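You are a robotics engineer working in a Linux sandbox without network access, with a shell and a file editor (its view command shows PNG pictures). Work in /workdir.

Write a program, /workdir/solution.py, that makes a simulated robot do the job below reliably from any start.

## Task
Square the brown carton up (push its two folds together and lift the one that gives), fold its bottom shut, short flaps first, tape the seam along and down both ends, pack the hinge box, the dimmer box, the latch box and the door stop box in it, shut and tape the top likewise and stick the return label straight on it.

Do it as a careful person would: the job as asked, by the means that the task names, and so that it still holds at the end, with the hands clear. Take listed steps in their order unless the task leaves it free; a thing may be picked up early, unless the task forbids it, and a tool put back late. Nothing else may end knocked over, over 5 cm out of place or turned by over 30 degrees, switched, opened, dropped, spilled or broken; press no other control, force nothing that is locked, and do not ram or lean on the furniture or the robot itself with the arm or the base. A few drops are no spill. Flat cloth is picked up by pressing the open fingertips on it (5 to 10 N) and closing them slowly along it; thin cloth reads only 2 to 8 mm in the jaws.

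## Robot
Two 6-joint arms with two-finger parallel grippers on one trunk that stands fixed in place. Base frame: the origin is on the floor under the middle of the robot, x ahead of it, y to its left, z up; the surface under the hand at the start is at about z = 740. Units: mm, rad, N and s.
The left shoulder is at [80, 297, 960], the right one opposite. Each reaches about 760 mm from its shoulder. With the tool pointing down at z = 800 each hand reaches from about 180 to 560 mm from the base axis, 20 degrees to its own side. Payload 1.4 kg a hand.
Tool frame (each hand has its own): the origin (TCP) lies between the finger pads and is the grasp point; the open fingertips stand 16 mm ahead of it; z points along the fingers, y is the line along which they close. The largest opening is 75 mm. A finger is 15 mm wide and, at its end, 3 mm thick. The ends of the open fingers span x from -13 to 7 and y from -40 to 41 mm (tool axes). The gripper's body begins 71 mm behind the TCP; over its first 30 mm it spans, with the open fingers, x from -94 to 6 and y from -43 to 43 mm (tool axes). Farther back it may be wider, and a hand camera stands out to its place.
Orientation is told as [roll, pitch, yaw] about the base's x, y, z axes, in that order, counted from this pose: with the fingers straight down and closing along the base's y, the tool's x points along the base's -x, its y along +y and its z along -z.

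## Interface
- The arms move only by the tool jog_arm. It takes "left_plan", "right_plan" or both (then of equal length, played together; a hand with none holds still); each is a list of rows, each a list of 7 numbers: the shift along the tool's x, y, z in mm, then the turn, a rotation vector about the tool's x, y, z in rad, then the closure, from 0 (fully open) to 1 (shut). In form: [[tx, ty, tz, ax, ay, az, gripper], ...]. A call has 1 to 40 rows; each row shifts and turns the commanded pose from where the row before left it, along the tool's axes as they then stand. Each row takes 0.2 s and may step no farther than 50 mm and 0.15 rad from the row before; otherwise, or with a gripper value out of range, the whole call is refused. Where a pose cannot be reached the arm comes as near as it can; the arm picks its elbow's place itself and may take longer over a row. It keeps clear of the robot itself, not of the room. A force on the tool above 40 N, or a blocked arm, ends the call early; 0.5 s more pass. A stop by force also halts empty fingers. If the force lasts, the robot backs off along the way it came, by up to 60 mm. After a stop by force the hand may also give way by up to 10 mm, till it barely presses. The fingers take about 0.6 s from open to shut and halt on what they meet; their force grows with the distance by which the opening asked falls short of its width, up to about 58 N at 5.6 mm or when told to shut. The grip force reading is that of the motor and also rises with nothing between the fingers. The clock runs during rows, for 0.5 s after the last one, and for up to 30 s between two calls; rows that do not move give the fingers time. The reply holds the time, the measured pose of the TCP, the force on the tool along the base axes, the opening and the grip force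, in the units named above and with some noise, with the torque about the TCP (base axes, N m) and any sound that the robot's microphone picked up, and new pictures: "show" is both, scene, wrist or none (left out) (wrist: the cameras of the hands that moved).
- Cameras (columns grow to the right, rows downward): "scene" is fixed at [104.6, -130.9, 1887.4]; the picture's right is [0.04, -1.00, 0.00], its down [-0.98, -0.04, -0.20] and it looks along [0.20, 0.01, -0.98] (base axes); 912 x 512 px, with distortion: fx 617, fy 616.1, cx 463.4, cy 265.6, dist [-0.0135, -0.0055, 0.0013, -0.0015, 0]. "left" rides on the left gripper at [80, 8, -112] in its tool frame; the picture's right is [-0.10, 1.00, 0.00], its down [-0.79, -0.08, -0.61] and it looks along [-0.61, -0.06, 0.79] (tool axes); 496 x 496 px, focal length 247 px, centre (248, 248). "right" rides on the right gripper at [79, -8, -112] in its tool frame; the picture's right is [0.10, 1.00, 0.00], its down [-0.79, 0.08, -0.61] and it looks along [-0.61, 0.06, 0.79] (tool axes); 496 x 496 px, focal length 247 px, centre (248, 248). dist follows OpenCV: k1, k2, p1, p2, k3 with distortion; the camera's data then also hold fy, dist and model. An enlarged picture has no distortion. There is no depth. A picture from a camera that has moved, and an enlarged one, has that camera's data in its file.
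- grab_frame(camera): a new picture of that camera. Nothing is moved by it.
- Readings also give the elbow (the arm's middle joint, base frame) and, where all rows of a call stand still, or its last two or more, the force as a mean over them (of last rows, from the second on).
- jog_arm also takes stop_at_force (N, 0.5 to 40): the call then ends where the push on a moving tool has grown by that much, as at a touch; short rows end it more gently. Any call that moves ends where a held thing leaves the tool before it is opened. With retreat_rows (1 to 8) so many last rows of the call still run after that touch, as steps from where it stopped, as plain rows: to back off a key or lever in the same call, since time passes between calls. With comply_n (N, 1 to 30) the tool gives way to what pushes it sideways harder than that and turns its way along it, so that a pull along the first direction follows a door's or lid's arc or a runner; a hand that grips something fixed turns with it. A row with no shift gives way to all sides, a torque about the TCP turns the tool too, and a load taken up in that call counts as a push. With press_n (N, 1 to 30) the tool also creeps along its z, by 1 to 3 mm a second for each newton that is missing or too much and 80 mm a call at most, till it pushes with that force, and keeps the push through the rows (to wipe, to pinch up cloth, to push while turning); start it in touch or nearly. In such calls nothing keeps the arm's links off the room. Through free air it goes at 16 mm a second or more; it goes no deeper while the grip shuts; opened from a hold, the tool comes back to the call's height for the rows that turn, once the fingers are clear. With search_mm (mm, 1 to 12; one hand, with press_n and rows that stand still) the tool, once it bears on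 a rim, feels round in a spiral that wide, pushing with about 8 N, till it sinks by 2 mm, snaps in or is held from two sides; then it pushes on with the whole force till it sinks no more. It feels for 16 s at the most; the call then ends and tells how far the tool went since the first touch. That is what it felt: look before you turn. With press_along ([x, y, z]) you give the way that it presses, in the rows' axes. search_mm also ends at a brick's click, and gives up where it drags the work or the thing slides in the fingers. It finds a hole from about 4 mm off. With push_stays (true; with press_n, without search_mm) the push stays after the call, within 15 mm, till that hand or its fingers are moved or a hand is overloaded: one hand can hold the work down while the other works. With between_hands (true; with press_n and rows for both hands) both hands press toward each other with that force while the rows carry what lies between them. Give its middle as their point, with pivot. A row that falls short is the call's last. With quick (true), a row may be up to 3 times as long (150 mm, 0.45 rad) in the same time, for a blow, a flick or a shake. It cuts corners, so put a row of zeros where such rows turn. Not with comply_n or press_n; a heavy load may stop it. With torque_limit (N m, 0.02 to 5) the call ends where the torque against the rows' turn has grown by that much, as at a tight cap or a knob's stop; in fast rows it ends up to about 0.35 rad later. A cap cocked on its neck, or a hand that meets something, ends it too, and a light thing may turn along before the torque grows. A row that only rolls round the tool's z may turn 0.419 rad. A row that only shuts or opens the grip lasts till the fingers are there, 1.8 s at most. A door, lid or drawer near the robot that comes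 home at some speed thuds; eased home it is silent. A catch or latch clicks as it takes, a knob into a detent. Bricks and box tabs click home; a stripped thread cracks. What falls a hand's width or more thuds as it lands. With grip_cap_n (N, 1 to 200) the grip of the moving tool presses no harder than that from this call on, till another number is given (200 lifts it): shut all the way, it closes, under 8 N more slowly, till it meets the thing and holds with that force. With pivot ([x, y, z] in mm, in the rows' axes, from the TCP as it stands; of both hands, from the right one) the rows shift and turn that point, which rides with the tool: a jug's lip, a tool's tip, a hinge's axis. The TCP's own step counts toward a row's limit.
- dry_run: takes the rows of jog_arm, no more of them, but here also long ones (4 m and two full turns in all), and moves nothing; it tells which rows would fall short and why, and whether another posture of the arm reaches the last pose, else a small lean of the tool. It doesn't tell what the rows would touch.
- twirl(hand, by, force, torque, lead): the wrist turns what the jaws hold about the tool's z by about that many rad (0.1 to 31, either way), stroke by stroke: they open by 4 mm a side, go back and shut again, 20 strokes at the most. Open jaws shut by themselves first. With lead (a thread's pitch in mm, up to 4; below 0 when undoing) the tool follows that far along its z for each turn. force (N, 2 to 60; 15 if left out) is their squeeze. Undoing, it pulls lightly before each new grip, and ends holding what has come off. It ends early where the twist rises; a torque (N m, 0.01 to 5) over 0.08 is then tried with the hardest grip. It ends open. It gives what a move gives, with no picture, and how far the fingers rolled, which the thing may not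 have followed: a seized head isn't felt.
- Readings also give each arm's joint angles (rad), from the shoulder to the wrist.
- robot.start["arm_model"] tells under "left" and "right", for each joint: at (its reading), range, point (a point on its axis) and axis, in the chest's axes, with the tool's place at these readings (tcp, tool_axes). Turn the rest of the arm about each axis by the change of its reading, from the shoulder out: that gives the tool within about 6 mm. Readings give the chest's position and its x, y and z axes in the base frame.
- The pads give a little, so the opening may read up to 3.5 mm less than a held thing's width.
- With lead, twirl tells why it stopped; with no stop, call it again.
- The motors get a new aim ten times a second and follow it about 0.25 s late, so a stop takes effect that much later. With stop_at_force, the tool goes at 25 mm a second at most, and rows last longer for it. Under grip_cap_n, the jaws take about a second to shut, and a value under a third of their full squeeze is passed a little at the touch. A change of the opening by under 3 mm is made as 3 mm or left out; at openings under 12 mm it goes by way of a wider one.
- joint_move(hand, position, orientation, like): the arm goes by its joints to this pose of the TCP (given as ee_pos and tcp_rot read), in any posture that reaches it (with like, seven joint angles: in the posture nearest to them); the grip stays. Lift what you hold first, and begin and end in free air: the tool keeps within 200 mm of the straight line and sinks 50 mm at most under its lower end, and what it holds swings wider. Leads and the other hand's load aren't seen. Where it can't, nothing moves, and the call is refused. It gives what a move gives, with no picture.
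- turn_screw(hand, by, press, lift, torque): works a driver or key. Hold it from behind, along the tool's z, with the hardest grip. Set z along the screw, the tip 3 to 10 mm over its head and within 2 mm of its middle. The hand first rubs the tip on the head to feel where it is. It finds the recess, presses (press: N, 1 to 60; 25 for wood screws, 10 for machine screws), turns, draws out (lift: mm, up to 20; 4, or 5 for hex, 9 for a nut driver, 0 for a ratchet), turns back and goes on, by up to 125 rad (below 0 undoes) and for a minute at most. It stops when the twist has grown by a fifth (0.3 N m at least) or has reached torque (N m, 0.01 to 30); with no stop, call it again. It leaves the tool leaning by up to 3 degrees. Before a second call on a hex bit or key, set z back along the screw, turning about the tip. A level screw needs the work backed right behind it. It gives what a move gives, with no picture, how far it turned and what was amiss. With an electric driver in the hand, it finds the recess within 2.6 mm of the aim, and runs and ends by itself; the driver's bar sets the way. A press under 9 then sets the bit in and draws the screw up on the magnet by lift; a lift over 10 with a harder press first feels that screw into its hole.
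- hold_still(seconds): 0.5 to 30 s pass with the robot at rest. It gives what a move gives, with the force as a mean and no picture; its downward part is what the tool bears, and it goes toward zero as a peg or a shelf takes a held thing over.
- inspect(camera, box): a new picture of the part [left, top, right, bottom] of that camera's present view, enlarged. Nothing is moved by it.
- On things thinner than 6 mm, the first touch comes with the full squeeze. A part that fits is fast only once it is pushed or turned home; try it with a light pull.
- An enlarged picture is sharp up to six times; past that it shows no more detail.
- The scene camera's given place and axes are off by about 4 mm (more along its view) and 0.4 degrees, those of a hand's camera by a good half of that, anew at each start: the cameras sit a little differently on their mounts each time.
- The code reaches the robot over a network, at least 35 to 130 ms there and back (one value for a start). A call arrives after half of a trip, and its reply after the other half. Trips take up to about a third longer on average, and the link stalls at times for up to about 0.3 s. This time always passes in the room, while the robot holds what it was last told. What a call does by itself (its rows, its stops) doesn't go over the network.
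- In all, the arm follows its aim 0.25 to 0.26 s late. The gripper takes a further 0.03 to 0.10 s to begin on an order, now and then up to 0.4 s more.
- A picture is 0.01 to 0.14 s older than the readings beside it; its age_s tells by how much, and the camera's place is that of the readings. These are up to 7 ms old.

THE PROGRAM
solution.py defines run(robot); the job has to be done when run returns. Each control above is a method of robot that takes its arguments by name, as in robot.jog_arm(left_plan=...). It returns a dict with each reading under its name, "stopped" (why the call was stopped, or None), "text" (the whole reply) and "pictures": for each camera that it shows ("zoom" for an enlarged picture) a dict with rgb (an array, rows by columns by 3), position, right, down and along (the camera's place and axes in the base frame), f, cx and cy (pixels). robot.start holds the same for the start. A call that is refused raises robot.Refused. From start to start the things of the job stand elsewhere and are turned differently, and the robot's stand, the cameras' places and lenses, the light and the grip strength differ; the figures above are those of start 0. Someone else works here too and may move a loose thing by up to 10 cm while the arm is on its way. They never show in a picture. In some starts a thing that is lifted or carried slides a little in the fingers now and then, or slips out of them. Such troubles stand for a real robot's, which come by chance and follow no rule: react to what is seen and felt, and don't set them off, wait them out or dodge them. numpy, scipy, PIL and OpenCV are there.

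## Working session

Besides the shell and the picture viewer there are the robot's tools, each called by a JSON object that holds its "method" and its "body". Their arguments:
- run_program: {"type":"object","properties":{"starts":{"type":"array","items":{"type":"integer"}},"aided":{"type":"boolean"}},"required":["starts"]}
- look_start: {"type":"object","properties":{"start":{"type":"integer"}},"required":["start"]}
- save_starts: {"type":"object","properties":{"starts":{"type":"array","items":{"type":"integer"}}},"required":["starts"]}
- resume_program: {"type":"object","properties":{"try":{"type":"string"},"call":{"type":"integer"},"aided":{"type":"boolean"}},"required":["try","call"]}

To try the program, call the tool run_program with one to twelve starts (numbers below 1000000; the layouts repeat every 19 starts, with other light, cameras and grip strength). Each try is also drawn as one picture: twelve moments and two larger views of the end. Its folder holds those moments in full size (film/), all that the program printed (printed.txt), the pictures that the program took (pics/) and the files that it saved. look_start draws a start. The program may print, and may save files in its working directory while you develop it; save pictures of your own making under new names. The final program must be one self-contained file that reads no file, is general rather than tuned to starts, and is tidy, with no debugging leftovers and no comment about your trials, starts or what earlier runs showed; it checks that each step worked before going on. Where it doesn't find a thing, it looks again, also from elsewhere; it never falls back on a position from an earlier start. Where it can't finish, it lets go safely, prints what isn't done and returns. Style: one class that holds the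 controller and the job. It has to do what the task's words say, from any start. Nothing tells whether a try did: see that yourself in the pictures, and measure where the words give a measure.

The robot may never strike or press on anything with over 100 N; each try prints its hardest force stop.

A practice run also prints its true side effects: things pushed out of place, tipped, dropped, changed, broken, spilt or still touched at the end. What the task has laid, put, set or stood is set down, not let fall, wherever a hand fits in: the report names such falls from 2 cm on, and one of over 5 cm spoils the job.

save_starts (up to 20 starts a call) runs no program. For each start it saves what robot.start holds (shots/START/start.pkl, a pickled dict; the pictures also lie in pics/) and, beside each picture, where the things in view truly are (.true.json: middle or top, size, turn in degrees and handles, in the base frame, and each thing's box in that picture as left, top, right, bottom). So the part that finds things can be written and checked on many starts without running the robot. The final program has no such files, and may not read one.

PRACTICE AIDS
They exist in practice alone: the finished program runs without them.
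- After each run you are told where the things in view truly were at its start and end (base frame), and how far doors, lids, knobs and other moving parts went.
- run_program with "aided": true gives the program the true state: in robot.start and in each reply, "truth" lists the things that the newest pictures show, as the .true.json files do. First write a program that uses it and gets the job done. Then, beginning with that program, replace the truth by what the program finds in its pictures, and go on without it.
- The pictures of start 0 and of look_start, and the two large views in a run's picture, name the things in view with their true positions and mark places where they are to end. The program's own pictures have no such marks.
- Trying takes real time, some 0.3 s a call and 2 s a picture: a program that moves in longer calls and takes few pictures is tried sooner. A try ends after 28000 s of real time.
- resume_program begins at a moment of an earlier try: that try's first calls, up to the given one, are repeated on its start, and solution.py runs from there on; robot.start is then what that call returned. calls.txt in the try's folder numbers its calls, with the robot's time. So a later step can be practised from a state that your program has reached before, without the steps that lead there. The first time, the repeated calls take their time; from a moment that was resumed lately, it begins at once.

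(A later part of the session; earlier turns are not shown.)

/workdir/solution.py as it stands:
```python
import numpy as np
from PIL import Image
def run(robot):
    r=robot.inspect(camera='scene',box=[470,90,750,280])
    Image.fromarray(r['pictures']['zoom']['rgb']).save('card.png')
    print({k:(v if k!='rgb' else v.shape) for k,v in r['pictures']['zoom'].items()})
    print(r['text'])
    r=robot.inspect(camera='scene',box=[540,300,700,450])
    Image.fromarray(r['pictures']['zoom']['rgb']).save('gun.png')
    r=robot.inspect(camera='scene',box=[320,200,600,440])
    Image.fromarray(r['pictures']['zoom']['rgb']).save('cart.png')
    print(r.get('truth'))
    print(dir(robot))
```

View /workdir/runs/002_start6/card.png

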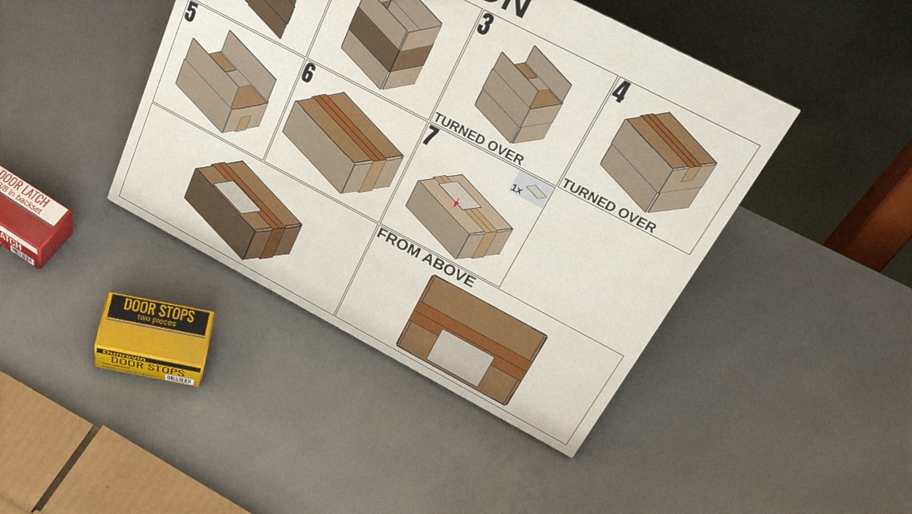

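View /workdir/runs/002_start6/gun.png

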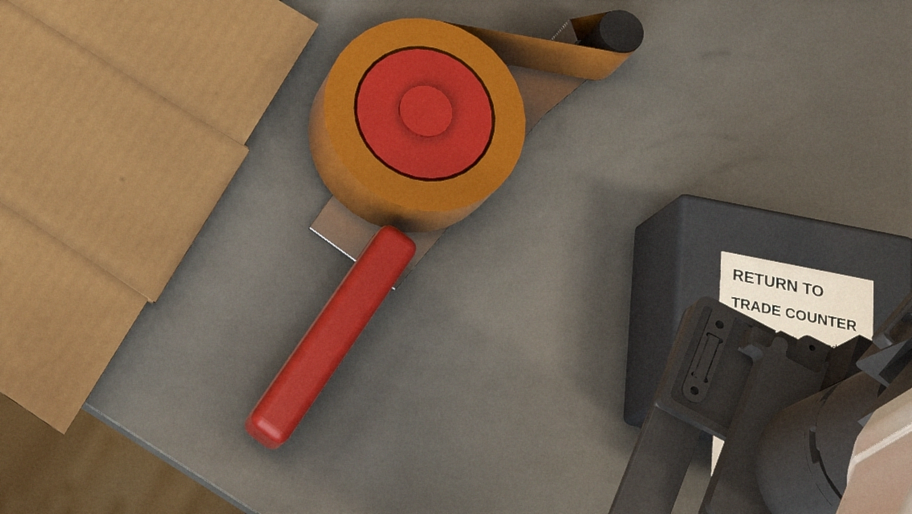

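```bash
mkdir -p /workdir/dev; cd /workdir/dev; cat > kin.py <<'E'
import numpy as np
from scipy.spatial.transform import Rotation as Rot
R0=np.diag([-1.,1,-1])
def A(*v): return np.array(v[0] if len(v)==1 else v,float)
def unit(v):
    v=np.asarray(v,float); return v/np.linalg.norm(v)
def rv(v): return Rot.from_rotvec(np.asarray(v,float)).as_matrix()
def logr(R): return Rot.from_matrix(R).as_rotvec()
def Rz(a): return rv([0,0,np.radians(a)])
def Ry(a): return rv([0,np.radians(a),0])
def Rx(a): return rv([np.radians(a),0,0])
def from_rpy(r): return Rot.from_euler('xyz',r).as_matrix()@R0
def to_rpy(R): return Rot.from_matrix(R@R0.T).as_euler('xyz')
def frame(z,y=None,x=None):
    z=unit(z)
    if y is not None:
        y=unit(A(y)-z*np.dot(y,z)); x=np.cross(y,z)
    else:
        x=unit(A(x)-z*np.dot(x,z)); y=np.cross(z,x)
    return np.column_stack([x,y,z])
class Arm:
    def __init__(s,m,cp,ca):
        k=[0,1,3,4,5,6]; C=np.array(ca).T; cp=A(cp)
        s.q0=A(m['at'])[k]; s.lim=A(m['range'])[k]
        s.pt=A(m['point'])[k]@C.T+cp; s.ax=A(m['axis'])[k]@C.T
        s.ax/=np.linalg.norm(s.ax,axis=1)[:,None]
        s.p0=C@A(m['tcp'])+cp
        s.R0=Rot.from_matrix(C@A(m['tool_axes']).T).as_matrix()
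    def fk(s,q,full=False):
        R=np.eye(3);t=np.zeros(3);P=[];X=[]
        for i in range(6):
            P.append(R@s.pt[i]+t);X.append(R@s.ax[i])
            r=rv(s.ax[i]*(q[i]-s.q0[i]))
            t=R@(s.pt[i]-r@s.pt[i])+t;R=R@r
        if full: return R@s.p0+t,R@s.R0,np.array(P),np.array(X)
        return R@s.p0+t,R@s.R0
E
cat > /tmp/a.py <<'E'
import sys; sys.path.insert(0,'/workdir/dev')
from kin import *
import pickle
np.set_printoptions(precision=3,suppress=True)
for S in (0,7):
  st=pickle.load(open(f'/workdir/shots/{S}/start.pkl','rb'))
  for h in ('left','right'):
    a=Arm(st['arm_model'][h],st['chest position'],st['chest axes'])
    p,R,P,X=a.fk(A(0,0,np.pi/2,np.pi/2,np.pi/2,0),True)
    print(h,p,'\n',R,'\n',np.c_[P,X])
    q=A(st[h+'_joint angles'])[[0,1,3,4,5,6]]
    print(a.fk(q)[0],st[h+'_ee_pos'])
E
python3 /tmp/a.py
```

```text
left [ 281.149  299.731 1043.578] 
 [[-1.  0. -0.]
 [ 0.  1.  0.]
 [ 0.  0. -1.]] 
 [[  60.12   299.776  919.       0.       0.      -1.   ]
 [  80.094  299.712  959.9      0.       1.       0.   ]
 [  80.175  299.768 1223.86     0.       1.       0.   ]
 [ 325.162  299.61  1283.838    0.       1.       0.   ]
 [ 364.633  299.615 1209.81     1.      -0.      -0.   ]
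 [ 325.169  299.676 1174.538    0.      -0.       1.   ]]
[ 303.831  252.478 1023.026] [303.7, 252.9, 1023.5]
right [ 280.882 -300.251 1043.582] 
 [[-1.  0. -0.]
 [ 0.  1.  0.]
 [ 0.  0. -1.]] 
 [[  59.88  -300.224  919.       0.       0.       1.   ]
 [  79.927 -300.215  959.9      0.       1.       0.   ]
 [  79.909 -300.16  1223.843    0.       1.       0.   ]
 [ 324.836 -300.319 1283.847    0.       1.       0.   ]
 [ 364.419 -300.342 1209.84    -1.       0.      -0.   ]
 [ 324.9   -300.29  1174.546   -0.       0.      -1.   ]]
[271.883 -10.734 956.801] [271.8, -10.8, 957.1]
left [ 280.965  300.023 1043.64 ] 
 [[-1.  0.  0.]
 [ 0.  1. -0.]
 [-0. -0. -1.]] 
 [[  59.9    300.     919.       0.       0.      -1.   ]
 [  79.874  299.986  959.9      0.       1.       0.   ]
 [  79.864  299.992 1223.949    0.       1.       0.   ]
 [ 324.899  300.034 1283.87     0.       1.       0.   ]
 [ 364.388  300.023 1209.876    1.      -0.       0.   ]
 [ 324.891  299.976 1174.569   -0.       0.       1.   ]]
[354.948 358.523 957.339] [355.1, 358.1, 957.1]
right [ 280.925 -300.018 1043.609] 
 [[-1.  0.  0.]
 [ 0.  1. -0.]
 [-0. -0. -1.]] 
 [[  59.9   -300.     919.       0.       0.       1.   ]
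 [  79.947 -299.962  959.9      0.       1.       0.   ]
 [  79.856 -299.994 1223.898    0.       1.       0.   ]
 [ 324.839 -300.008 1283.915    0.       1.       0.   ]
 [ 364.361 -300.033 1209.891   -1.       0.      -0.   ]
 [ 324.915 -300.019 1174.615    0.      -0.      -1.   ]]
[272.14  -11.328 956.896] [271.7, -11.5, 957.2]
```

```bash
cd /workdir/dev; cat >> kin.py <<'E'
LIM=np.array([[-2.58309,3.01942],[-1.53589,2.05949],[0.03491,3.05433],[-1.53589,1.53589],[0.03491,3.10669],[-2.05949,2.05949]])
SIDE={'left':1,'right':-1}
def ik(h,p,R):
    """returns q (6) and margin in degrees (negative if out of range)"""
    sg=SIDE[h]; W=A(p)-R@A(44,0,166.25)
    d=W-A(60,300*sg,960); a=np.arctan2(d[1],d[0]); r=np.hypot(d[0],d[1])-20
    L=Rz(-np.degrees(a))@R; z=L[:,2]
    phi=np.arctan2(-z[2],z[0])
    if phi<-2.0: phi+=2*np.pi
    lat=np.arcsin(np.clip(z[1],-1,1))
    u=r-74*np.cos(phi); v=d[2]+74*np.sin(phi)
    D=np.hypot(u,v); l1=264.;l2=np.hypot(245,60); off=np.arctan2(60,245)
    c=(D*D-l1*l1-l2*l2)/(2*l1*l2)
    e=np.arccos(np.clip(c,-1,1))
    q2=np.arctan2(u,v)-np.arctan2(l2*np.sin(e),l1+l2*np.cos(e))
    q3=e+off; q4=phi-q2-q3+np.pi/2
    B=Ry(np.degrees(phi)-90)@Rx(np.degrees(lat))@R0
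    M=B.T@L; roll=np.arctan2(M[1,0],M[0,0])
    q=A(-a*sg,q2,q3,q4,np.pi/2+sg*lat,-sg*roll)
    m=np.degrees(np.minimum(q-LIM[:,0],LIM[:,1]-q)).min()
    m=min(m,np.degrees(e) if c<1 else -(D-l1-l2))
    return q,m
_PT=np.array([[60,0,919.],[80,0,960],[80,0,1224],[325,0,1284],[325,0,1210],[325,0,1210]])
def fk(h,q,full=False):
    sg=SIDE[h]; q0=A(0,0,np.pi/2,np.pi/2,np.pi/2,0)
    ax=np.array([[0,0,-sg],[0,1,0],[0,1,0],[0,1,0],[sg,0,0],[0,0,sg]],float); pt=_PT+A(0,300*sg,0)
    R=np.eye(3);t=np.zeros(3);P=[];X=[]
    for i in range(6):
        P.append(R@pt[i]+t);X.append(R@ax[i])
        r=rv(ax[i]*(q[i]-q0[i])); t=R@(pt[i]-r@pt[i])+t;R=R@r
    p=R@A(281,300*sg,1043.75)+t
    return (p,R@R0,np.array(P),np.array(X)) if full else (p,R@R0)
E
cat > /tmp/a.py <<'E'
import sys; sys.path.insert(0,'/workdir/dev')
from kin import *
import pickle
np.set_printoptions(precision=3,suppress=True)
st=pickle.load(open(f'/workdir/shots/0/start.pkl','rb'))
rng=np.random.default_rng(0)
for h in ('left','right'):
    a=Arm(st['arm_model'][h],st['chest position'],st['chest axes'])
    for i in range(4):
        q=A(0,.6,1.4,.5,1.57,0)+rng.uniform(-.7,.7,6)
        p,R=a.fk(q); print(q, ik(h,p,R), fk(h,q)[0]-p)
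for z in (760,850,950,1000,1030):
    print(z,[ (x,int(ik('right',A(x,-100,z),R0)[1])) for x in range(150,650,50)])
E
python3 /tmp/a.py
```

```text
[ 0.192  0.278  0.757 -0.177  2.009  0.578] (array([ 0.193,  0.278,  0.758, -0.178,  2.009,  0.578]), np.float64(29.692915896345948)) [-0.155  0.398  0.225]
[ 0.149  0.921  1.461  1.109  2.012 -0.696] (array([ 0.15 ,  0.922,  1.46 ,  1.11 ,  2.012, -0.696]), np.float64(24.424588827618184)) [-0.129  0.343  0.184]
[ 0.5   -0.053  1.722  0.046  2.078  0.058] (array([ 0.501, -0.052,  1.721,  0.046,  2.079,  0.058]), np.float64(58.896824964444036)) [-0.083  0.389  0.164]
[-0.28   0.492  0.74  -0.026  1.809  0.206] (array([-0.28 ,  0.491,  0.741, -0.027,  1.809,  0.206]), np.float64(28.692850144322495)) [-0.211  0.415  0.22 ]
[0.162 0.437 2.096 1.173 1.83  0.211] (array([0.161, 0.437, 2.097, 1.172, 1.83 , 0.21 ]), np.float64(20.832643534773737)) [0.139 0.228 0.133]
[ 0.264  0.444  0.889  0.81   1.605 -0.266] (array([ 0.263,  0.443,  0.892,  0.809,  1.605, -0.266]), np.float64(37.3421852178251)) [0.112 0.39  0.131]
[-0.02   1.145  2.008  0.301  1.67  -0.249] (array([-0.021,  1.145,  2.008,  0.3  ,  1.67 , -0.25 ]), np.float64(52.37036080297243)) [0.105 0.249 0.066]
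[0.132 0.373 1.248 1.046 1.188 0.172] (array([0.131, 0.372, 1.25 , 1.046, 1.188, 0.172]), np.float64(28.08044080033064)) [0.1   0.335 0.109]
760 [(150, 32), (200, 40), (250, 49), (300, 56), (350, 50), (400, 43), (450, 34), (500, 19), (550, -35), (600, -82)]
850 [(150, 40), (200, 43), (250, 41), (300, 38), (350, 34), (400, 28), (450, 19), (500, -4), (550, -49), (600, -95)]
950 [(150, 19), (200, 19), (250, 18), (300, 16), (350, 13), (400, 6), (450, -7), (500, -37), (550, -80), (600, -123)]
1000 [(150, 7), (200, 8), (250, 7), (300, 5), (350, 1), (400, -7), (450, -20), (500, -60), (550, -101), (600, -143)]
1030 [(150, 0), (200, 1), (250, 0), (300, -1), (350, -6), (400, -25), (450, -36), (500, -75), (550, -115), (600, -156)]
```

```bash
cd /workdir/dev; cat > base.py <<'E'
import json,pickle
from PIL import Image
np.set_printoptions(precision=1,suppress=True,linewidth=200)
H=('left','right')
class Base:
    def __init__(s,robot):
        s.r=robot; s.last=robot.start; s.cmd={}; s.g={}; s.n=0
        for h in H:
            s.cmd[h]=s.pose(h); s.g[h]=1-s.last[h+'_grip_width']/75
            if s.g[h]>.8: s.g[h]=1.
            if s.g[h]<.03: s.g[h]=0.
    def pose(s,h): return A(s.last[h+'_ee_pos']),from_rpy(s.last[h+'_tcp_rot'])
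    def jog(s,plans,**kw):
        """plans: hand -> list of (p,R,g) absolute"""
        n=max(len(v) for v in plans.values())
        for k in range(0,n,40):
            args={}
            for h,w in plans.items():
                p,R=s.cmd[h]; rows=[]
                for i in range(k,min(n,k+40)):
                    p2,R2,g=w[min(i,len(w)-1)]
                    rows.append([float(v) for v in (*(R.T@(p2-p)),*logr(R.T@R2),g)]); p,R=p2,R2
                args[h+'_plan']=rows; s.cmd[h]=(p,R); s.g[h]=g
            s.last=s.r.jog_arm(**args,**kw)
            if s.last['stopped']:
                print('STOPPED',s.last['stopped'])
                for h in plans: s.cmd[h]=s.pose(h)
                break
        return s.last
    def go(s,v=30,w=.12,rest=0,kw={},n=1,**T):
        """T: hand=(p,R,g) or list of these; None keeps"""
        T={h:(t if isinstance(t,list) else [t]) for h,t in T.items()}
        cur={h:(*s.cmd[h],s.g[h]) for h in T}; plans={h:[] for h in T}
        for i in range(max(len(t) for t in T.values())):
            nx={};m=n
            for h,t in T.items():
                t=tuple(t[min(i,len(t)-1)])+(None,None)
                nx[h]=tuple(cur[h][j] if t[j] is None else (A(t[j]) if j<2 else t[j]) for j in range(3))
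                m=max(m,np.linalg.norm(nx[h][0]-cur[h][0])/v,np.linalg.norm(logr(cur[h][1].T@nx[h][1]))/w)
            m=int(np.ceil(m))
            for h in T:
                (p,R,g),(p2,R2,g2)=cur[h],nx[h]; d=logr(R.T@R2)
                for k in range(1,m+1): plans[h].append((p+(p2-p)*k/m,R@rv(d*k/m),g2))
                cur[h]=nx[h]
        for h in T:
            plans[h]+=[plans[h][-1]]*rest
            mg=min(ik(h,p,R)[1] for p,R,g in plans[h])
            if mg<1: print('  !! margin',h,round(mg,1))
        return s.jog(plans,**kw)
    def rep(s,tag='',hs=H):
        o='%s t=%.0f'%(tag,s.last['time'])
        for h in hs:
            p,R=s.pose(h); c,C=s.cmd[h]
            o+=' | %s p%s e%s er%s F%s w%.1f'%(h[0],p,p-c,np.degrees(logr(R@C.T)),A(s.last[h+'_force']),s.last[h+'_grip_width'])
        print(o)
    def snap(s,cam,name,box=None):
        r=s.r.inspect(camera=cam,box=[int(v) for v in box]) if box is not None else s.r.grab_frame(camera=cam)
        pic=r['pictures']['zoom' if box is not None else cam]
        Image.fromarray(pic['rgb']).save(name+'.png')
        pickle.dump(r,open(name+'.pkl','wb'))
        s.truth={t['name'].replace('brown carton ',''):t for t in r.get('truth',[])}
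        return pic
    def ang(s):
        print('   ',' '.join('%s=%d'%(''.join(w[0] for w in k.split()) if not k.startswith('back') else 'B'+''.join(w[0] for w in k.split()[1:]),t['now']) for k,t in sorted(s.truth.items()) if 'now' in t),{k:v for k,v in s.truth.get('brown carton',{}).items() if k in('centre','yaw','tilt','size')})
def project(pic,P):
    d=np.atleast_2d(P)-pic['position']; z=d@pic['along']; x=d@pic['right']/z; y=d@pic['down']/z
    if pic.get('dist') is not None:
        k1,k2,p1,p2,k3=pic['dist']; r2=x*x+y*y; f=1+r2*(k1+r2*(k2+r2*k3))
        x,y=x*f+2*p1*x*y+p2*(r2+2*x*x),y*f+p1*(r2+2*y*y)+2*p2*x*y
    return np.c_[pic['cx']+pic['f']*x,pic['cy']+pic.get('fy',pic['f'])*y]
def boxat(pic,P,r):
    u,v=project(pic,P)[0]; h,w=pic['rgb'].shape[:2]; rx=r*w/h
    u=np.clip(u,rx,w-rx); v=np.clip(v,r,h-r)
    return [u-rx,v-r,u+rx,v+r]
E
cat > b.sh <<'E'
#!/bin/bash
cd /workdir/dev; cat kin.py base.py "$@" > /workdir/solution.py; python3 -c "import ast;ast.parse(open('/workdir/solution.py').read())"
E
chmod +x b.sh
cat > mont.py <<'E'
import sys
from PIL import Image,ImageDraw
cols=int(sys.argv[1]); w=int(sys.argv[2]); fs=sys.argv[3:]
ims=[Image.open(f).convert('RGB') for f in fs]
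ims=[i.resize((w,int(i.height*w/i.width)),Image.LANCZOS) for i in ims]
rows=[ims[i:i+cols] for i in range(0,len(ims),cols)]
hs=[max(i.height for i in r) for r in rows]
W=Image.new('RGB',(w*cols,sum(hs))); y=0;k=0
for r,h in zip(rows,hs):
    for j,i in enumerate(r):
        W.paste(i,(j*w,y)); d=ImageDraw.Draw(W); t=fs[k].split('/')[-1][:-4]; d.rectangle([j*w,y,j*w+6*len(t)+4,y+12],fill='black'); d.text((j*w+2,y),t,fill='yellow'); k+=1
    y+=h
W.save('/tmp/m.png')
E
cat > e1.py <<'E'
def run(robot):
    s=Base(robot)
    G=A(590,-265,770)
    s.snap('scene','card',[480,75,740,275])
    views=[(A(480,-250,850),R0),(A(520,-330,850),Rz(50)@Ry(-20)@R0),(A(520,-180,860),Rz(-50)@Ry(-20)@R0),(A(520,-260,850),Ry(10)@R0)]
    for i,(p,R) in enumerate(views):
        s.go(right=(p+A(0,0,60),R,0)); s.go(right=(p,R,0),rest=2); s.rep('v%d'%i,['right'])
        pic=s.snap('right','v%d'%i)
        s.snap('right','z%d'%i,boxat(pic,G,60))
    s.snap('scene','gun',[605,305,695,365])
E
./b.sh e1.py
```

```text
(no output)
```

{"method": "run_program", "body": {"starts": [6]}}

```text
start 6: the program ran to its end; ended at 19 s after 18 calls; force stops 0; side effects: none; picture: runs/003_start6/film.png
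truly, at the start (base frame, mm): brown carton middle [405.0, 155.0, 742.0], turned -93.0 degrees; hinge box middle [349.0, 374.0, 754.0], turned -88.0 degrees; brown carton inside top [361.0, 157.0, 828.0], turned -93.0 degrees; dimmer box middle [531.0, 391.0, 759.0], turned 120.0 degrees; latch box middle [664.0, 255.0, 756.0], turned -96.0 degrees; door stop box middle [622.0, 99.0, 757.0], turned -71.0 degrees; return label middle [459.0, -424.0, 815.0], turned -70.0 degrees; label feeder middle [484.0, -415.0, 777.0], turned -70.0 degrees; brown carton left bottom flap middle [317.0, 194.0, 749.0], turned to 0.0 degrees (shut 90.0, open 0.0); brown carton left wall middle [407.0, 190.0, 749.0], turned to 2.0 degrees (shut 90.0, open 0.0); red tape gun middle [459.0, -214.0, 769.0], turned -7.0 degrees; brown carton front bottom flap middle [311.0, 159.0, 742.0], turned to 0.0 degrees (shut 90.0, open 0.0); brown carton left top flap middle [497.0, 186.0, 749.0], turned to 0.0 degrees (shut 90.0, open 0.0); brown carton front top flap middle [499.0, 151.0, 742.0], turned to 0.0 degrees (shut 90.0, open 0.0); brown carton right bottom flap middle [306.0, -46.0, 745.0], turned to -0.0 degrees (shut 90.0, open 0.0); brown carton right wall middle [396.0, -50.0, 745.0], turned to 2.0 degrees (shut 90.0, open 0.0)
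truly, at the end (base frame, mm): brown carton middle [405.0, 155.0, 742.0], turned -93.0 degrees; hinge box middle [349.0, 374.0, 754.0], turned -88.0 degrees; brown carton inside top [361.0, 157.0, 828.0], turned -93.0 degrees; dimmer box middle [531.0, 391.0, 759.0], turned 120.0 degrees; latch box middle [664.0, 255.0, 756.0], turned -96.0 degrees; door stop box middle [622.0, 99.0, 757.0], turned -71.0 degrees; return label middle [459.0, -424.0, 815.0], turned -70.0 degrees; red tape gun middle [459.0, -214.0, 769.0], turned -7.0 degrees; label feeder middle [484.0, -415.0, 777.0], turned -70.0 degrees; brown carton right top flap middle [486.0, -53.0, 745.0], turned to -0.0 degrees (shut 90.0, open 0.0); brown carton back top flap middle [491.0, -19.0, 752.0], turned to 0.0 degrees (shut 90.0, open 0.0); brown carton back wall middle [398.0, -14.0, 752.0], turned to 178.0 degrees (shut 90.0, open 0.0); brown carton left bottom flap middle [317.0, 194.0, 749.0], turned to 0.0 degrees (shut 90.0, open 0.0); brown carton left wall middle [407.0, 190.0, 749.0], turned to 2.0 degrees (shut 90.0, open 0.0); brown carton front bottom flap middle [311.0, 159.0, 742.0], turned to 0.0 degrees (shut 90.0, open 0.0); brown carton back bottom flap middle [304.0, -10.0, 752.0], turned to 0.0 degrees (shut 90.0, open 0.0)
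truly, parts that move: brown carton left bottom flap turns from 90 (shut) to 0 (open) degrees: 0 at the start, 0 to 0 on the way, 0 at the end; brown carton left wall turns from 90 (shut) to 0 (open) degrees: 2 at the start, 2 to 2 on the way, 2 at the end; brown carton front bottom flap turns from 90 (shut) to 0 (open) degrees: 0 at the start, 0 to 0 on the way, 0 at the end; brown carton left top flap turns from 90 (shut) to 0 (open) degrees: 0 at the start, 0 to 0 on the way, 0 at the end; brown carton front top flap turns from 90 (shut) to 0 (open) degrees: 0 at the start, 0 to 0 on the way, 0 at the end; brown carton right bottom flap turns from 90 (shut) to 0 (open) degrees: -0 at the start, -0 to -0 on the way, -0 at the end; brown carton right wall turns from 90 (shut) to 0 (open) degrees: 2 at the start, 2 to 2 on the way, 2 at the end; brown carton right top flap turns from 90 (shut) to 0 (open) degrees: -0 at the start, -0 to -0 on the way, -0 at the end
v0 t=4 | r p[ 480.6 -251.5  850.5] e[ 0.6 -1.5  0.5] er[ 0.1 -0.2 -0.1] F[1.3 0.1 1. ] w75.0
v1 t=8 | r p[ 521.  -330.6  853.2] e[ 1.  -0.6  3.2] er[-0.3 -0.2 -0.1] F[ 1.4 -0.4  0.6] w75.0
v2 t=14 | r p[ 521.1 -180.4  864.1] e[ 1.1 -0.4  4.1] er[ 0.5 -0.5  0. ] F[ 0.6 -0.4  0.3] w75.0
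  !! margin right -39.9
  !! margin right -30.9
v3 t=18 | r p[ 529.3 -235.9  834.8] e[  9.3  24.1 -15.2] er[ -4.9 -11.5 -18.9] F[-1.8  0.9 -0.9] w75.0
```

```bash
cd /workdir/runs/003_start6; python3 ../../dev/mont.py 4 450 v0.png v1.png v2.png v3.png z0.png z1.png z2.png z3.png
```

```text
(no output)
```

View /tmp/m.png

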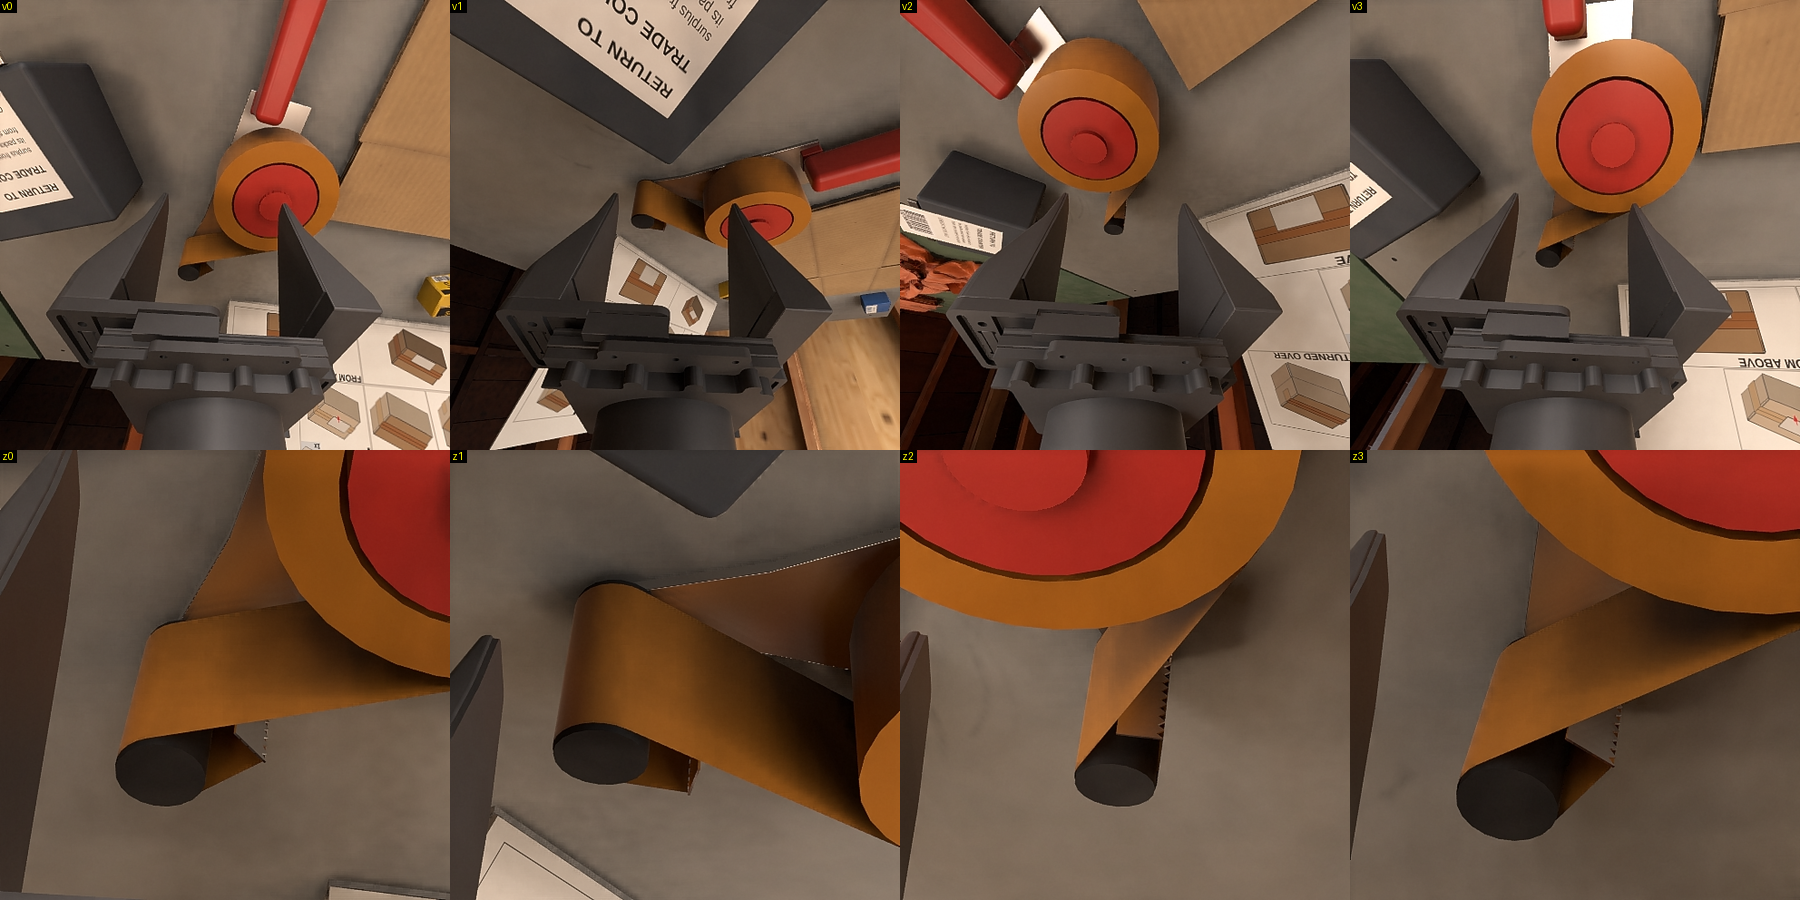

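View /workdir/runs/003_start6/gun.png

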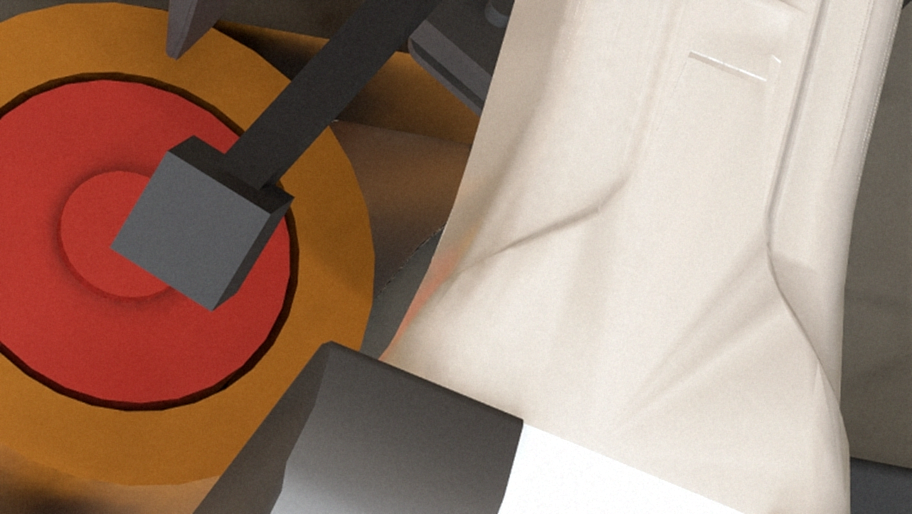

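```bash
cd /workdir/dev; cat > tools.py <<'E'
import sys,json,pickle,cv2
sys.path.insert(0,'/workdir/dev')
from kin import *
exec(open('/workdir/dev/base.py').read())
def loadpic(f):
    if f.endswith('.pkl'):
        return list(pickle.load(open(f,'rb'))['pictures'].values())[0]
    f=f[:-4] if f.endswith('.png') else f
    d=json.load(open(f+'.json')); d={k:(A(v) if isinstance(v,list) else v) for k,v in d.items()}
    d['rgb']=np.array(Image.open(f+'.png').convert('RGB')); return d
def rect(pic,o,ex,ey,xr,yr,sc,grid=None):
    xs=np.arange(xr[0],xr[1],1/sc); ys=np.arange(yr[1],yr[0],-1/sc)
    X,Y=np.meshgrid(xs,ys); P=A(o)+X[...,None]*A(ex)+Y[...,None]*A(ey)
    uv=project(pic,P.reshape(-1,3)).reshape(*X.shape,2).astype(np.float32)-.5
    im=cv2.remap(pic['rgb'],uv[...,0],uv[...,1],cv2.INTER_LINEAR)
    if grid:
        g=im.copy()
        for x in range(int(np.ceil(xr[0]/grid)*grid),int(xr[1]),grid):
            u=int((x-xr[0])*sc); cv2.line(g,(u,0),(u,g.shape[0]),(0,255,255),1); cv2.putText(im,str(x),(u+2,12),0,.35,(255,255,0),1)
        for y in range(int(np.ceil(yr[0]/grid)*grid),int(yr[1]),grid):
            v=int((yr[1]-y)*sc); cv2.line(g,(0,v),(g.shape[1],v),(0,255,255),1); cv2.putText(im,str(y),(2,v-2),0,.35,(255,255,0),1)
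        im=cv2.addWeighted(im,.75,g,.25,0)
    return im
def ray(pic,uv):
    uv=np.atleast_2d(A(uv)); x=(uv[:,0]-pic['cx'])/pic['f']; y=(uv[:,1]-pic['cy'])/pic.get('fy',pic['f'])
    if pic.get('dist') is not None:
        x,y=cv2.undistortPoints(np.c_[x,y][:,None],np.eye(3),A(pic['dist']))[:,0].T
    return x[:,None]*pic['right']+y[:,None]*pic['down']+pic['along']
def onz(pic,uv,z):
    d=ray(pic,uv); return pic['position']+d*((z-pic['position'][2])/d[:,2])[:,None]
def save(im,f='/tmp/m.png'): Image.fromarray(im).save(f)
E
cat > /tmp/a.py <<'E'
exec(open('/workdir/dev/tools.py').read())
pic=loadpic('/workdir/runs/002_start6/pics/002_zoom')
R=Rz(-7)
ims=[rect(pic,A(459,-214,z),R[:,0],R[:,1],(-170,170),(-75,75),3.5,20) for z in (795,742)]
save(np.vstack(ims))
E
python3 /tmp/a.py
```

```text
(no output)
```

View /tmp/m.png

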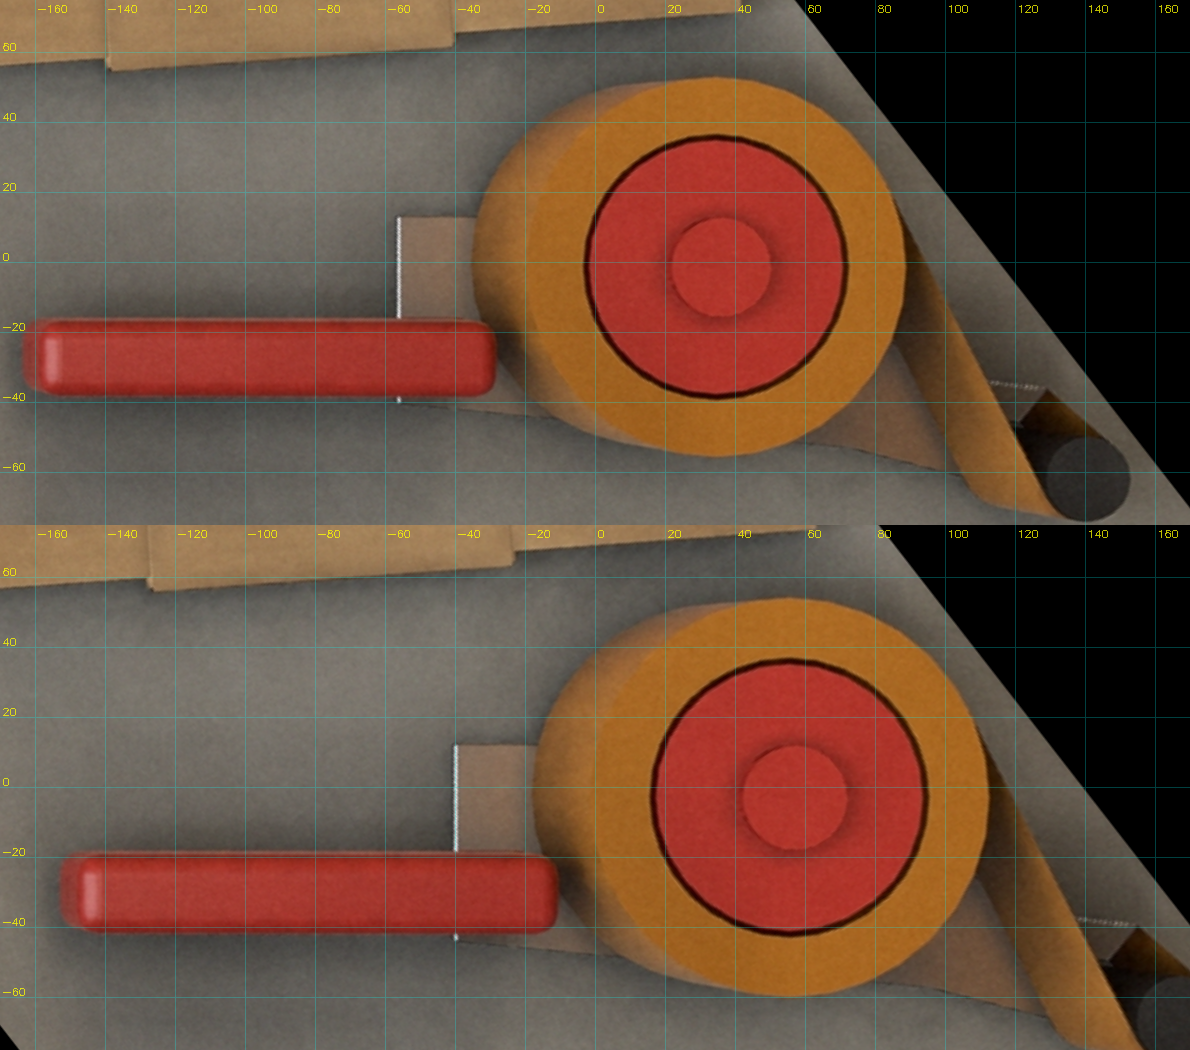

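View /workdir/runs/003_start6/card.png

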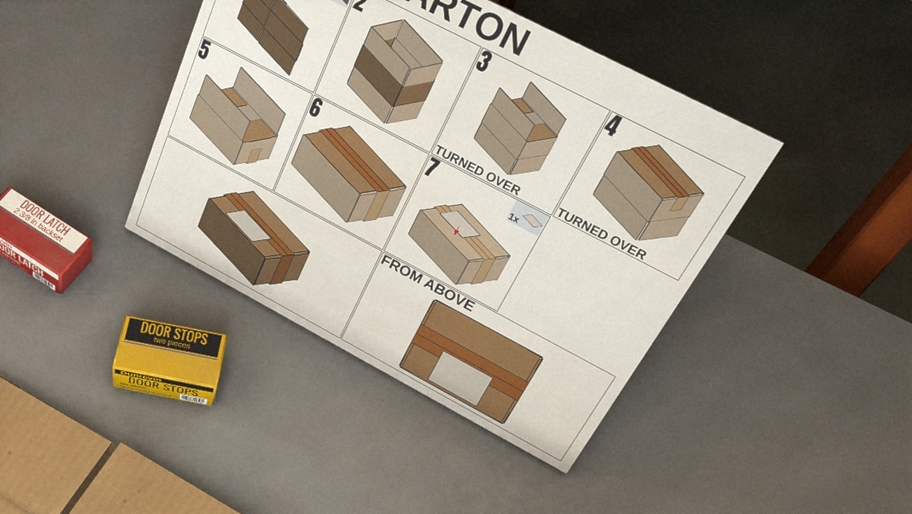

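```bash
cd /workdir/dev; cat >> base.py <<'E'
def truth_of(r): return {t['name'].replace('brown carton ',''):t for t in r.get('truth',[])}
E
cat > e2.py <<'E'
def run(robot):
    s=Base(robot); T=truth_of(robot.start)
    c=A(T['brown carton']['centre']); c[2]=740; C=Rz(T['brown carton']['yaw']+90)
    W=lambda x,y,z:c+C@A(x,y,z)
    RL=C@Rx(-30)@Ry(-15)@R0; RR=C@Rx(35)@Ry(-15)@R0
    tip=lambda P,R:(P-R@A(0,0,16),R,1)
    s.go(left=tip(W(0,140,150),RL),right=tip(W(0,-310,180),RR))
    s.go(left=tip(W(0,140,20),RL),right=tip(W(0,-310,20),RR),rest=2); s.rep('above')
    for h,y,R in (('left',140,RL),('right',-310,RR)):
        s.go(**{h:tip(W(0,y,-15),R)},v=3,kw=dict(stop_at_force=5)); s.rep('touch',[h])
    zl=(s.pose('left')[0]+s.pose('left')[1]@A(0,0,16))[2]-740
    zr=(s.pose('right')[0]+s.pose('right')[1]@A(0,0,16))[2]-740
    print('z',zl,zr)
    s.snap('scene','a0');s.snap('right','r0');s.snap('left','l0')
    s.go(left=tip(W(0,125,zl),RL),right=tip(W(0,-291,zr),RR),v=4,rest=2); s.rep('in')
    s.snap('right','r1');s.snap('left','l1')
    for a0,a1 in ((0,15),(15,45),(45,90),(90,115)):
        s.go(right=[tip(W(0,-120-171*np.cos(a),zr+171*np.sin(a)),RR) for a in np.radians(np.arange(a0+3,a1+1,3))],v=15,rest=2); s.rep('a%d'%a1)
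        s.truth=truth_of(s.last); s.ang()
        s.snap('scene','a%d'%a1); s.ang()
    s.go(right=[tip(W(0,-120-171*np.cos(a),zr+171*np.sin(a)),RR) for a in np.radians(np.arange(112,88,-3))]+[tip(W(0,-290,200),RR)],v=15,rest=5); s.rep('off')
    s.snap('scene','b'); s.ang()
E
./b.sh e2.py
```

```text
(no output)
```

{"method": "run_program", "body": {"starts": [6], "aided": true}}

```text
start 6: the program ran to its end; ended at 31 s after 20 calls; force stops 0; side effects: none; picture: runs/004_start6/film.png
truly, at the start (base frame, mm): brown carton middle [405.0, 155.0, 742.0], turned -93.0 degrees; hinge box middle [349.0, 374.0, 754.0], turned -88.0 degrees; brown carton inside top [361.0, 157.0, 828.0], turned -93.0 degrees; dimmer box middle [531.0, 391.0, 759.0], turned 120.0 degrees; latch box middle [664.0, 255.0, 756.0], turned -96.0 degrees; door stop box middle [622.0, 99.0, 757.0], turned -71.0 degrees; return label middle [459.0, -424.0, 815.0], turned -70.0 degrees; label feeder middle [484.0, -415.0, 777.0], turned -70.0 degrees; brown carton left bottom flap middle [317.0, 194.0, 749.0], turned to 0.0 degrees (shut 90.0, open 0.0); brown carton left wall middle [407.0, 190.0, 749.0], turned to 2.0 degrees (shut 90.0, open 0.0); red tape gun middle [459.0, -214.0, 769.0], turned -7.0 degrees; brown carton front bottom flap middle [311.0, 159.0, 742.0], turned to 0.0 degrees (shut 90.0, open 0.0); brown carton left top flap middle [497.0, 186.0, 749.0], turned to 0.0 degrees (shut 90.0, open 0.0); brown carton front top flap middle [499.0, 151.0, 742.0], turned to 0.0 degrees (shut 90.0, open 0.0); brown carton right bottom flap middle [306.0, -46.0, 745.0], turned to -0.0 degrees (shut 90.0, open 0.0); brown carton right wall middle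 [396.0, -50.0, 745.0], turned to 2.0 degrees (shut 90.0, open 0.0)
truly, at the end (base frame, mm): brown carton middle [405.0, 155.0, 742.0], turned -93.0 degrees; hinge box middle [349.0, 374.0, 754.0], turned -88.0 degrees; brown carton inside top [361.0, 157.0, 828.0], turned -93.0 degrees; dimmer box middle [531.0, 391.0, 759.0], turned 120.0 degrees; latch box middle [664.0, 255.0, 756.0], turned -96.0 degrees; door stop box middle [622.0, 99.0, 757.0], turned -71.0 degrees; return label middle [459.0, -424.0, 815.0], turned -70.0 degrees; brown carton left wall middle [407.0, 190.0, 749.0], turned to 2.0 degrees (shut 90.0, open 0.0); brown carton left bottom flap middle [317.0, 194.0, 749.0], turned to 0.0 degrees (shut 90.0, open 0.0); brown carton left top flap middle [497.0, 186.0, 749.0], turned to 0.0 degrees (shut 90.0, open 0.0); brown carton front bottom flap middle [311.0, 159.0, 742.0], turned to 0.0 degrees (shut 90.0, open 0.0); brown carton front top flap middle [499.0, 151.0, 742.0], turned to 0.0 degrees (shut 90.0, open 0.0); red tape gun middle [459.0, -214.0, 769.0], turned -7.0 degrees; brown carton right wall middle [396.0, -50.0, 745.0], turned to 2.0 degrees (shut 90.0, open 0.0); brown carton back wall middle [398.0, -14.0, 752.0], turned to 178.0 degrees (shut 90.0, open 0.0); brown carton right bottom flap middle [306.0, -46.0, 745.0], turned to -0.0 degrees (shut 90.0, open 0.0)
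truly, parts that move: brown carton left bottom flap turns from 90 (shut) to 0 (open) degrees: 0 at the start, 0 to 0 on the way, 0 at the end; brown carton left wall turns from 90 (shut) to 0 (open) degrees: 2 at the start, 2 to 2 on the way, 2 at the end; brown carton front bottom flap turns from 90 (shut) to 0 (open) degrees: 0 at the start, 0 to 0 on the way, 0 at the end; brown carton left top flap turns from 90 (shut) to 0 (open) degrees: 0 at the start, 0 to 0 on the way, 0 at the end; brown carton front top flap turns from 90 (shut) to 0 (open) degrees: 0 at the start, 0 to 0 on the way, 0 at the end; brown carton right bottom flap turns from 90 (shut) to 0 (open) degrees: -0 at the start, -0 to -0 on the way, -0 at the end; brown carton right wall turns from 90 (shut) to 0 (open) degrees: 2 at the start, 2 to 2 on the way, 2 at the end; brown carton back wall turns from 90 (shut) to 0 (open) degrees: 178 at the start, 178 to 178 on the way, 178 at the end
as the tool got
touch t=8 | r p[ 386.  -163.8  769.8] e[0. 0. 0.] er[0. 0. 0.] F[ 0.6  0.8 -0.2] w0.0
z 6.6784328869556475 17.141648191039167
in t=11 | l p[407.  287.1 758.6] e[-0.8 -0.7 -1.5] er[-0.3  0.2 -0.1] F[ 1.8  1.  -0.1] w0.0 | r p[ 385.  -145.2  770.9] e[-0.2 -1.   1.1] er[0.  0.  0.1] F[-0.7 -0.3  0.3] w0.0
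a15 t=14 | l p[407.  287.1 758.6] e[-0.8 -0.7 -1.5] er[-0.3  0.2 -0.1] F[ 0.9  0.5 -1.3] w0.0 | r p[ 384.  -139.8  812.1] e[-1.5 -1.4 -2. ] er[0.1 0.3 0.3] F[ 0.  -1.  -1.2] w0.0
    Bbf=0 Bw=178 fbf=0 lbf=0 ltf=0 lw=2 rbf=0 rw=2 {'centre': [405.0, 155.0, 742.0], 'size': [240.0, 101.0, 4.0], 'yaw': -93.0, 'tilt': 0}
    Bbf=0 Bw=178 fbf=0 lbf=0 ltf=0 lw=2 rbf=0 rw=2 {'centre': [405.0, 155.0, 742.0], 'size': [240.0, 101.0, 4.0], 'yaw': -93.0, 'tilt': 0}
a45 t=17 | l p[407.  287.1 758.6] e[-0.8 -0.7 -1.5] er[-0.3  0.2 -0.1] F[ 0.9  1.  -0.9] w0.0 | r p[387.1 -95.  888.7] e[-0.7 -0.8 -2. ] er[-0.   0.2  0.2] F[ 0.1 -0.2 -0.6] w0.0
    Bbf=0 Bw=178 fbf=0 ftf=0 lbf=0 ltf=0 lw=2 rbf=0 rw=2 {'centre': [405.0, 155.0, 742.0], 'size': [240.0, 101.0, 4.0], 'yaw': -93.0, 'tilt': 0}
    Bbf=0 Bw=178 fbf=0 ftf=0 lbf=0 ltf=0 lw=2 rbf=0 rw=2 {'centre': [405.0, 155.0, 742.0], 'size': [240.0, 101.0, 4.0], 'yaw': -93.0, 'tilt': 0}
a90 t=22 | l p[407.  287.1 758.6] e[-0.8 -0.7 -1.5] er[-0.3  0.2 -0.1] F[ 1.1  0.3 -0.8] w0.0 | r p[394.3  26.1 941.6] e[ 0.2 -0.4  0.8] er[ 0.2 -0.3  0.2] F[-1.1 -0.9 -0.5] w0.0
    Bbf=0 Btf=0 Bw=178 fbf=0 ftf=0 lbf=0 ltf=0 lw=2 rw=2 {'centre': [405.0, 155.0, 742.0], 'size': [240.0, 101.0, 4.0], 'yaw': -93.0, 'tilt': 0}
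    Bbf=0 Btf=0 Bw=178 fbf=0 ftf=0 lbf=0 ltf=0 lw=2 rw=2 {'centre': [405.0, 155.0, 742.0], 'size': [240.0, 101.0, 4.0], 'yaw': -93.0, 'tilt': 0}
a115 t=25 | l p[407.  287.1 758.6] e[-0.8 -0.7 -1.5] er[-0.3  0.2 -0.1] F[ 1.4  0.5 -0.6] w0.0 | r p[396.8  94.9 927.9] e[-1.  -1.1  1.9] er[0.  0.  0.3] F[-2.2 -2.  -0.7] w0.0
    Bbf=0 Btf=0 Bw=178 fbf=0 ftf=0 lbf=0 ltf=0 lw=2 rw=2 {'centre': [405.0, 155.0, 742.0], 'size': [240.0, 101.0, 4.0], 'yaw': -93.0, 'tilt': 0}
    Bbf=0 Btf=0 Bw=178 fbf=0 ftf=0 lbf=0 ltf=0 lw=2 rw=2 {'centre': [405.0, 155.0, 742.0], 'size': [240.0, 101.0, 4.0], 'yaw': -93.0, 'tilt': 0}
off t=31 | l p[407.  287.1 758.6] e[-0.8 -0.7 -1.5] er[-0.3  0.2 -0.1] F[ 0.3  0.4 -0.6] w0.0 | r p[ 385.7 -142.3  952.1] e[ 0.5  0.9 -0.6] er[-0.1 -0.1  0.1] F[2.5 1.  0.2] w0.0
    Bw=178 fbf=0 ftf=0 lbf=0 ltf=0 lw=2 rbf=0 rw=2 {'centre': [405.0, 155.0, 742.0], 'size': [240.0, 101.0, 4.0], 'yaw': -93.0, 'tilt': 0}
```

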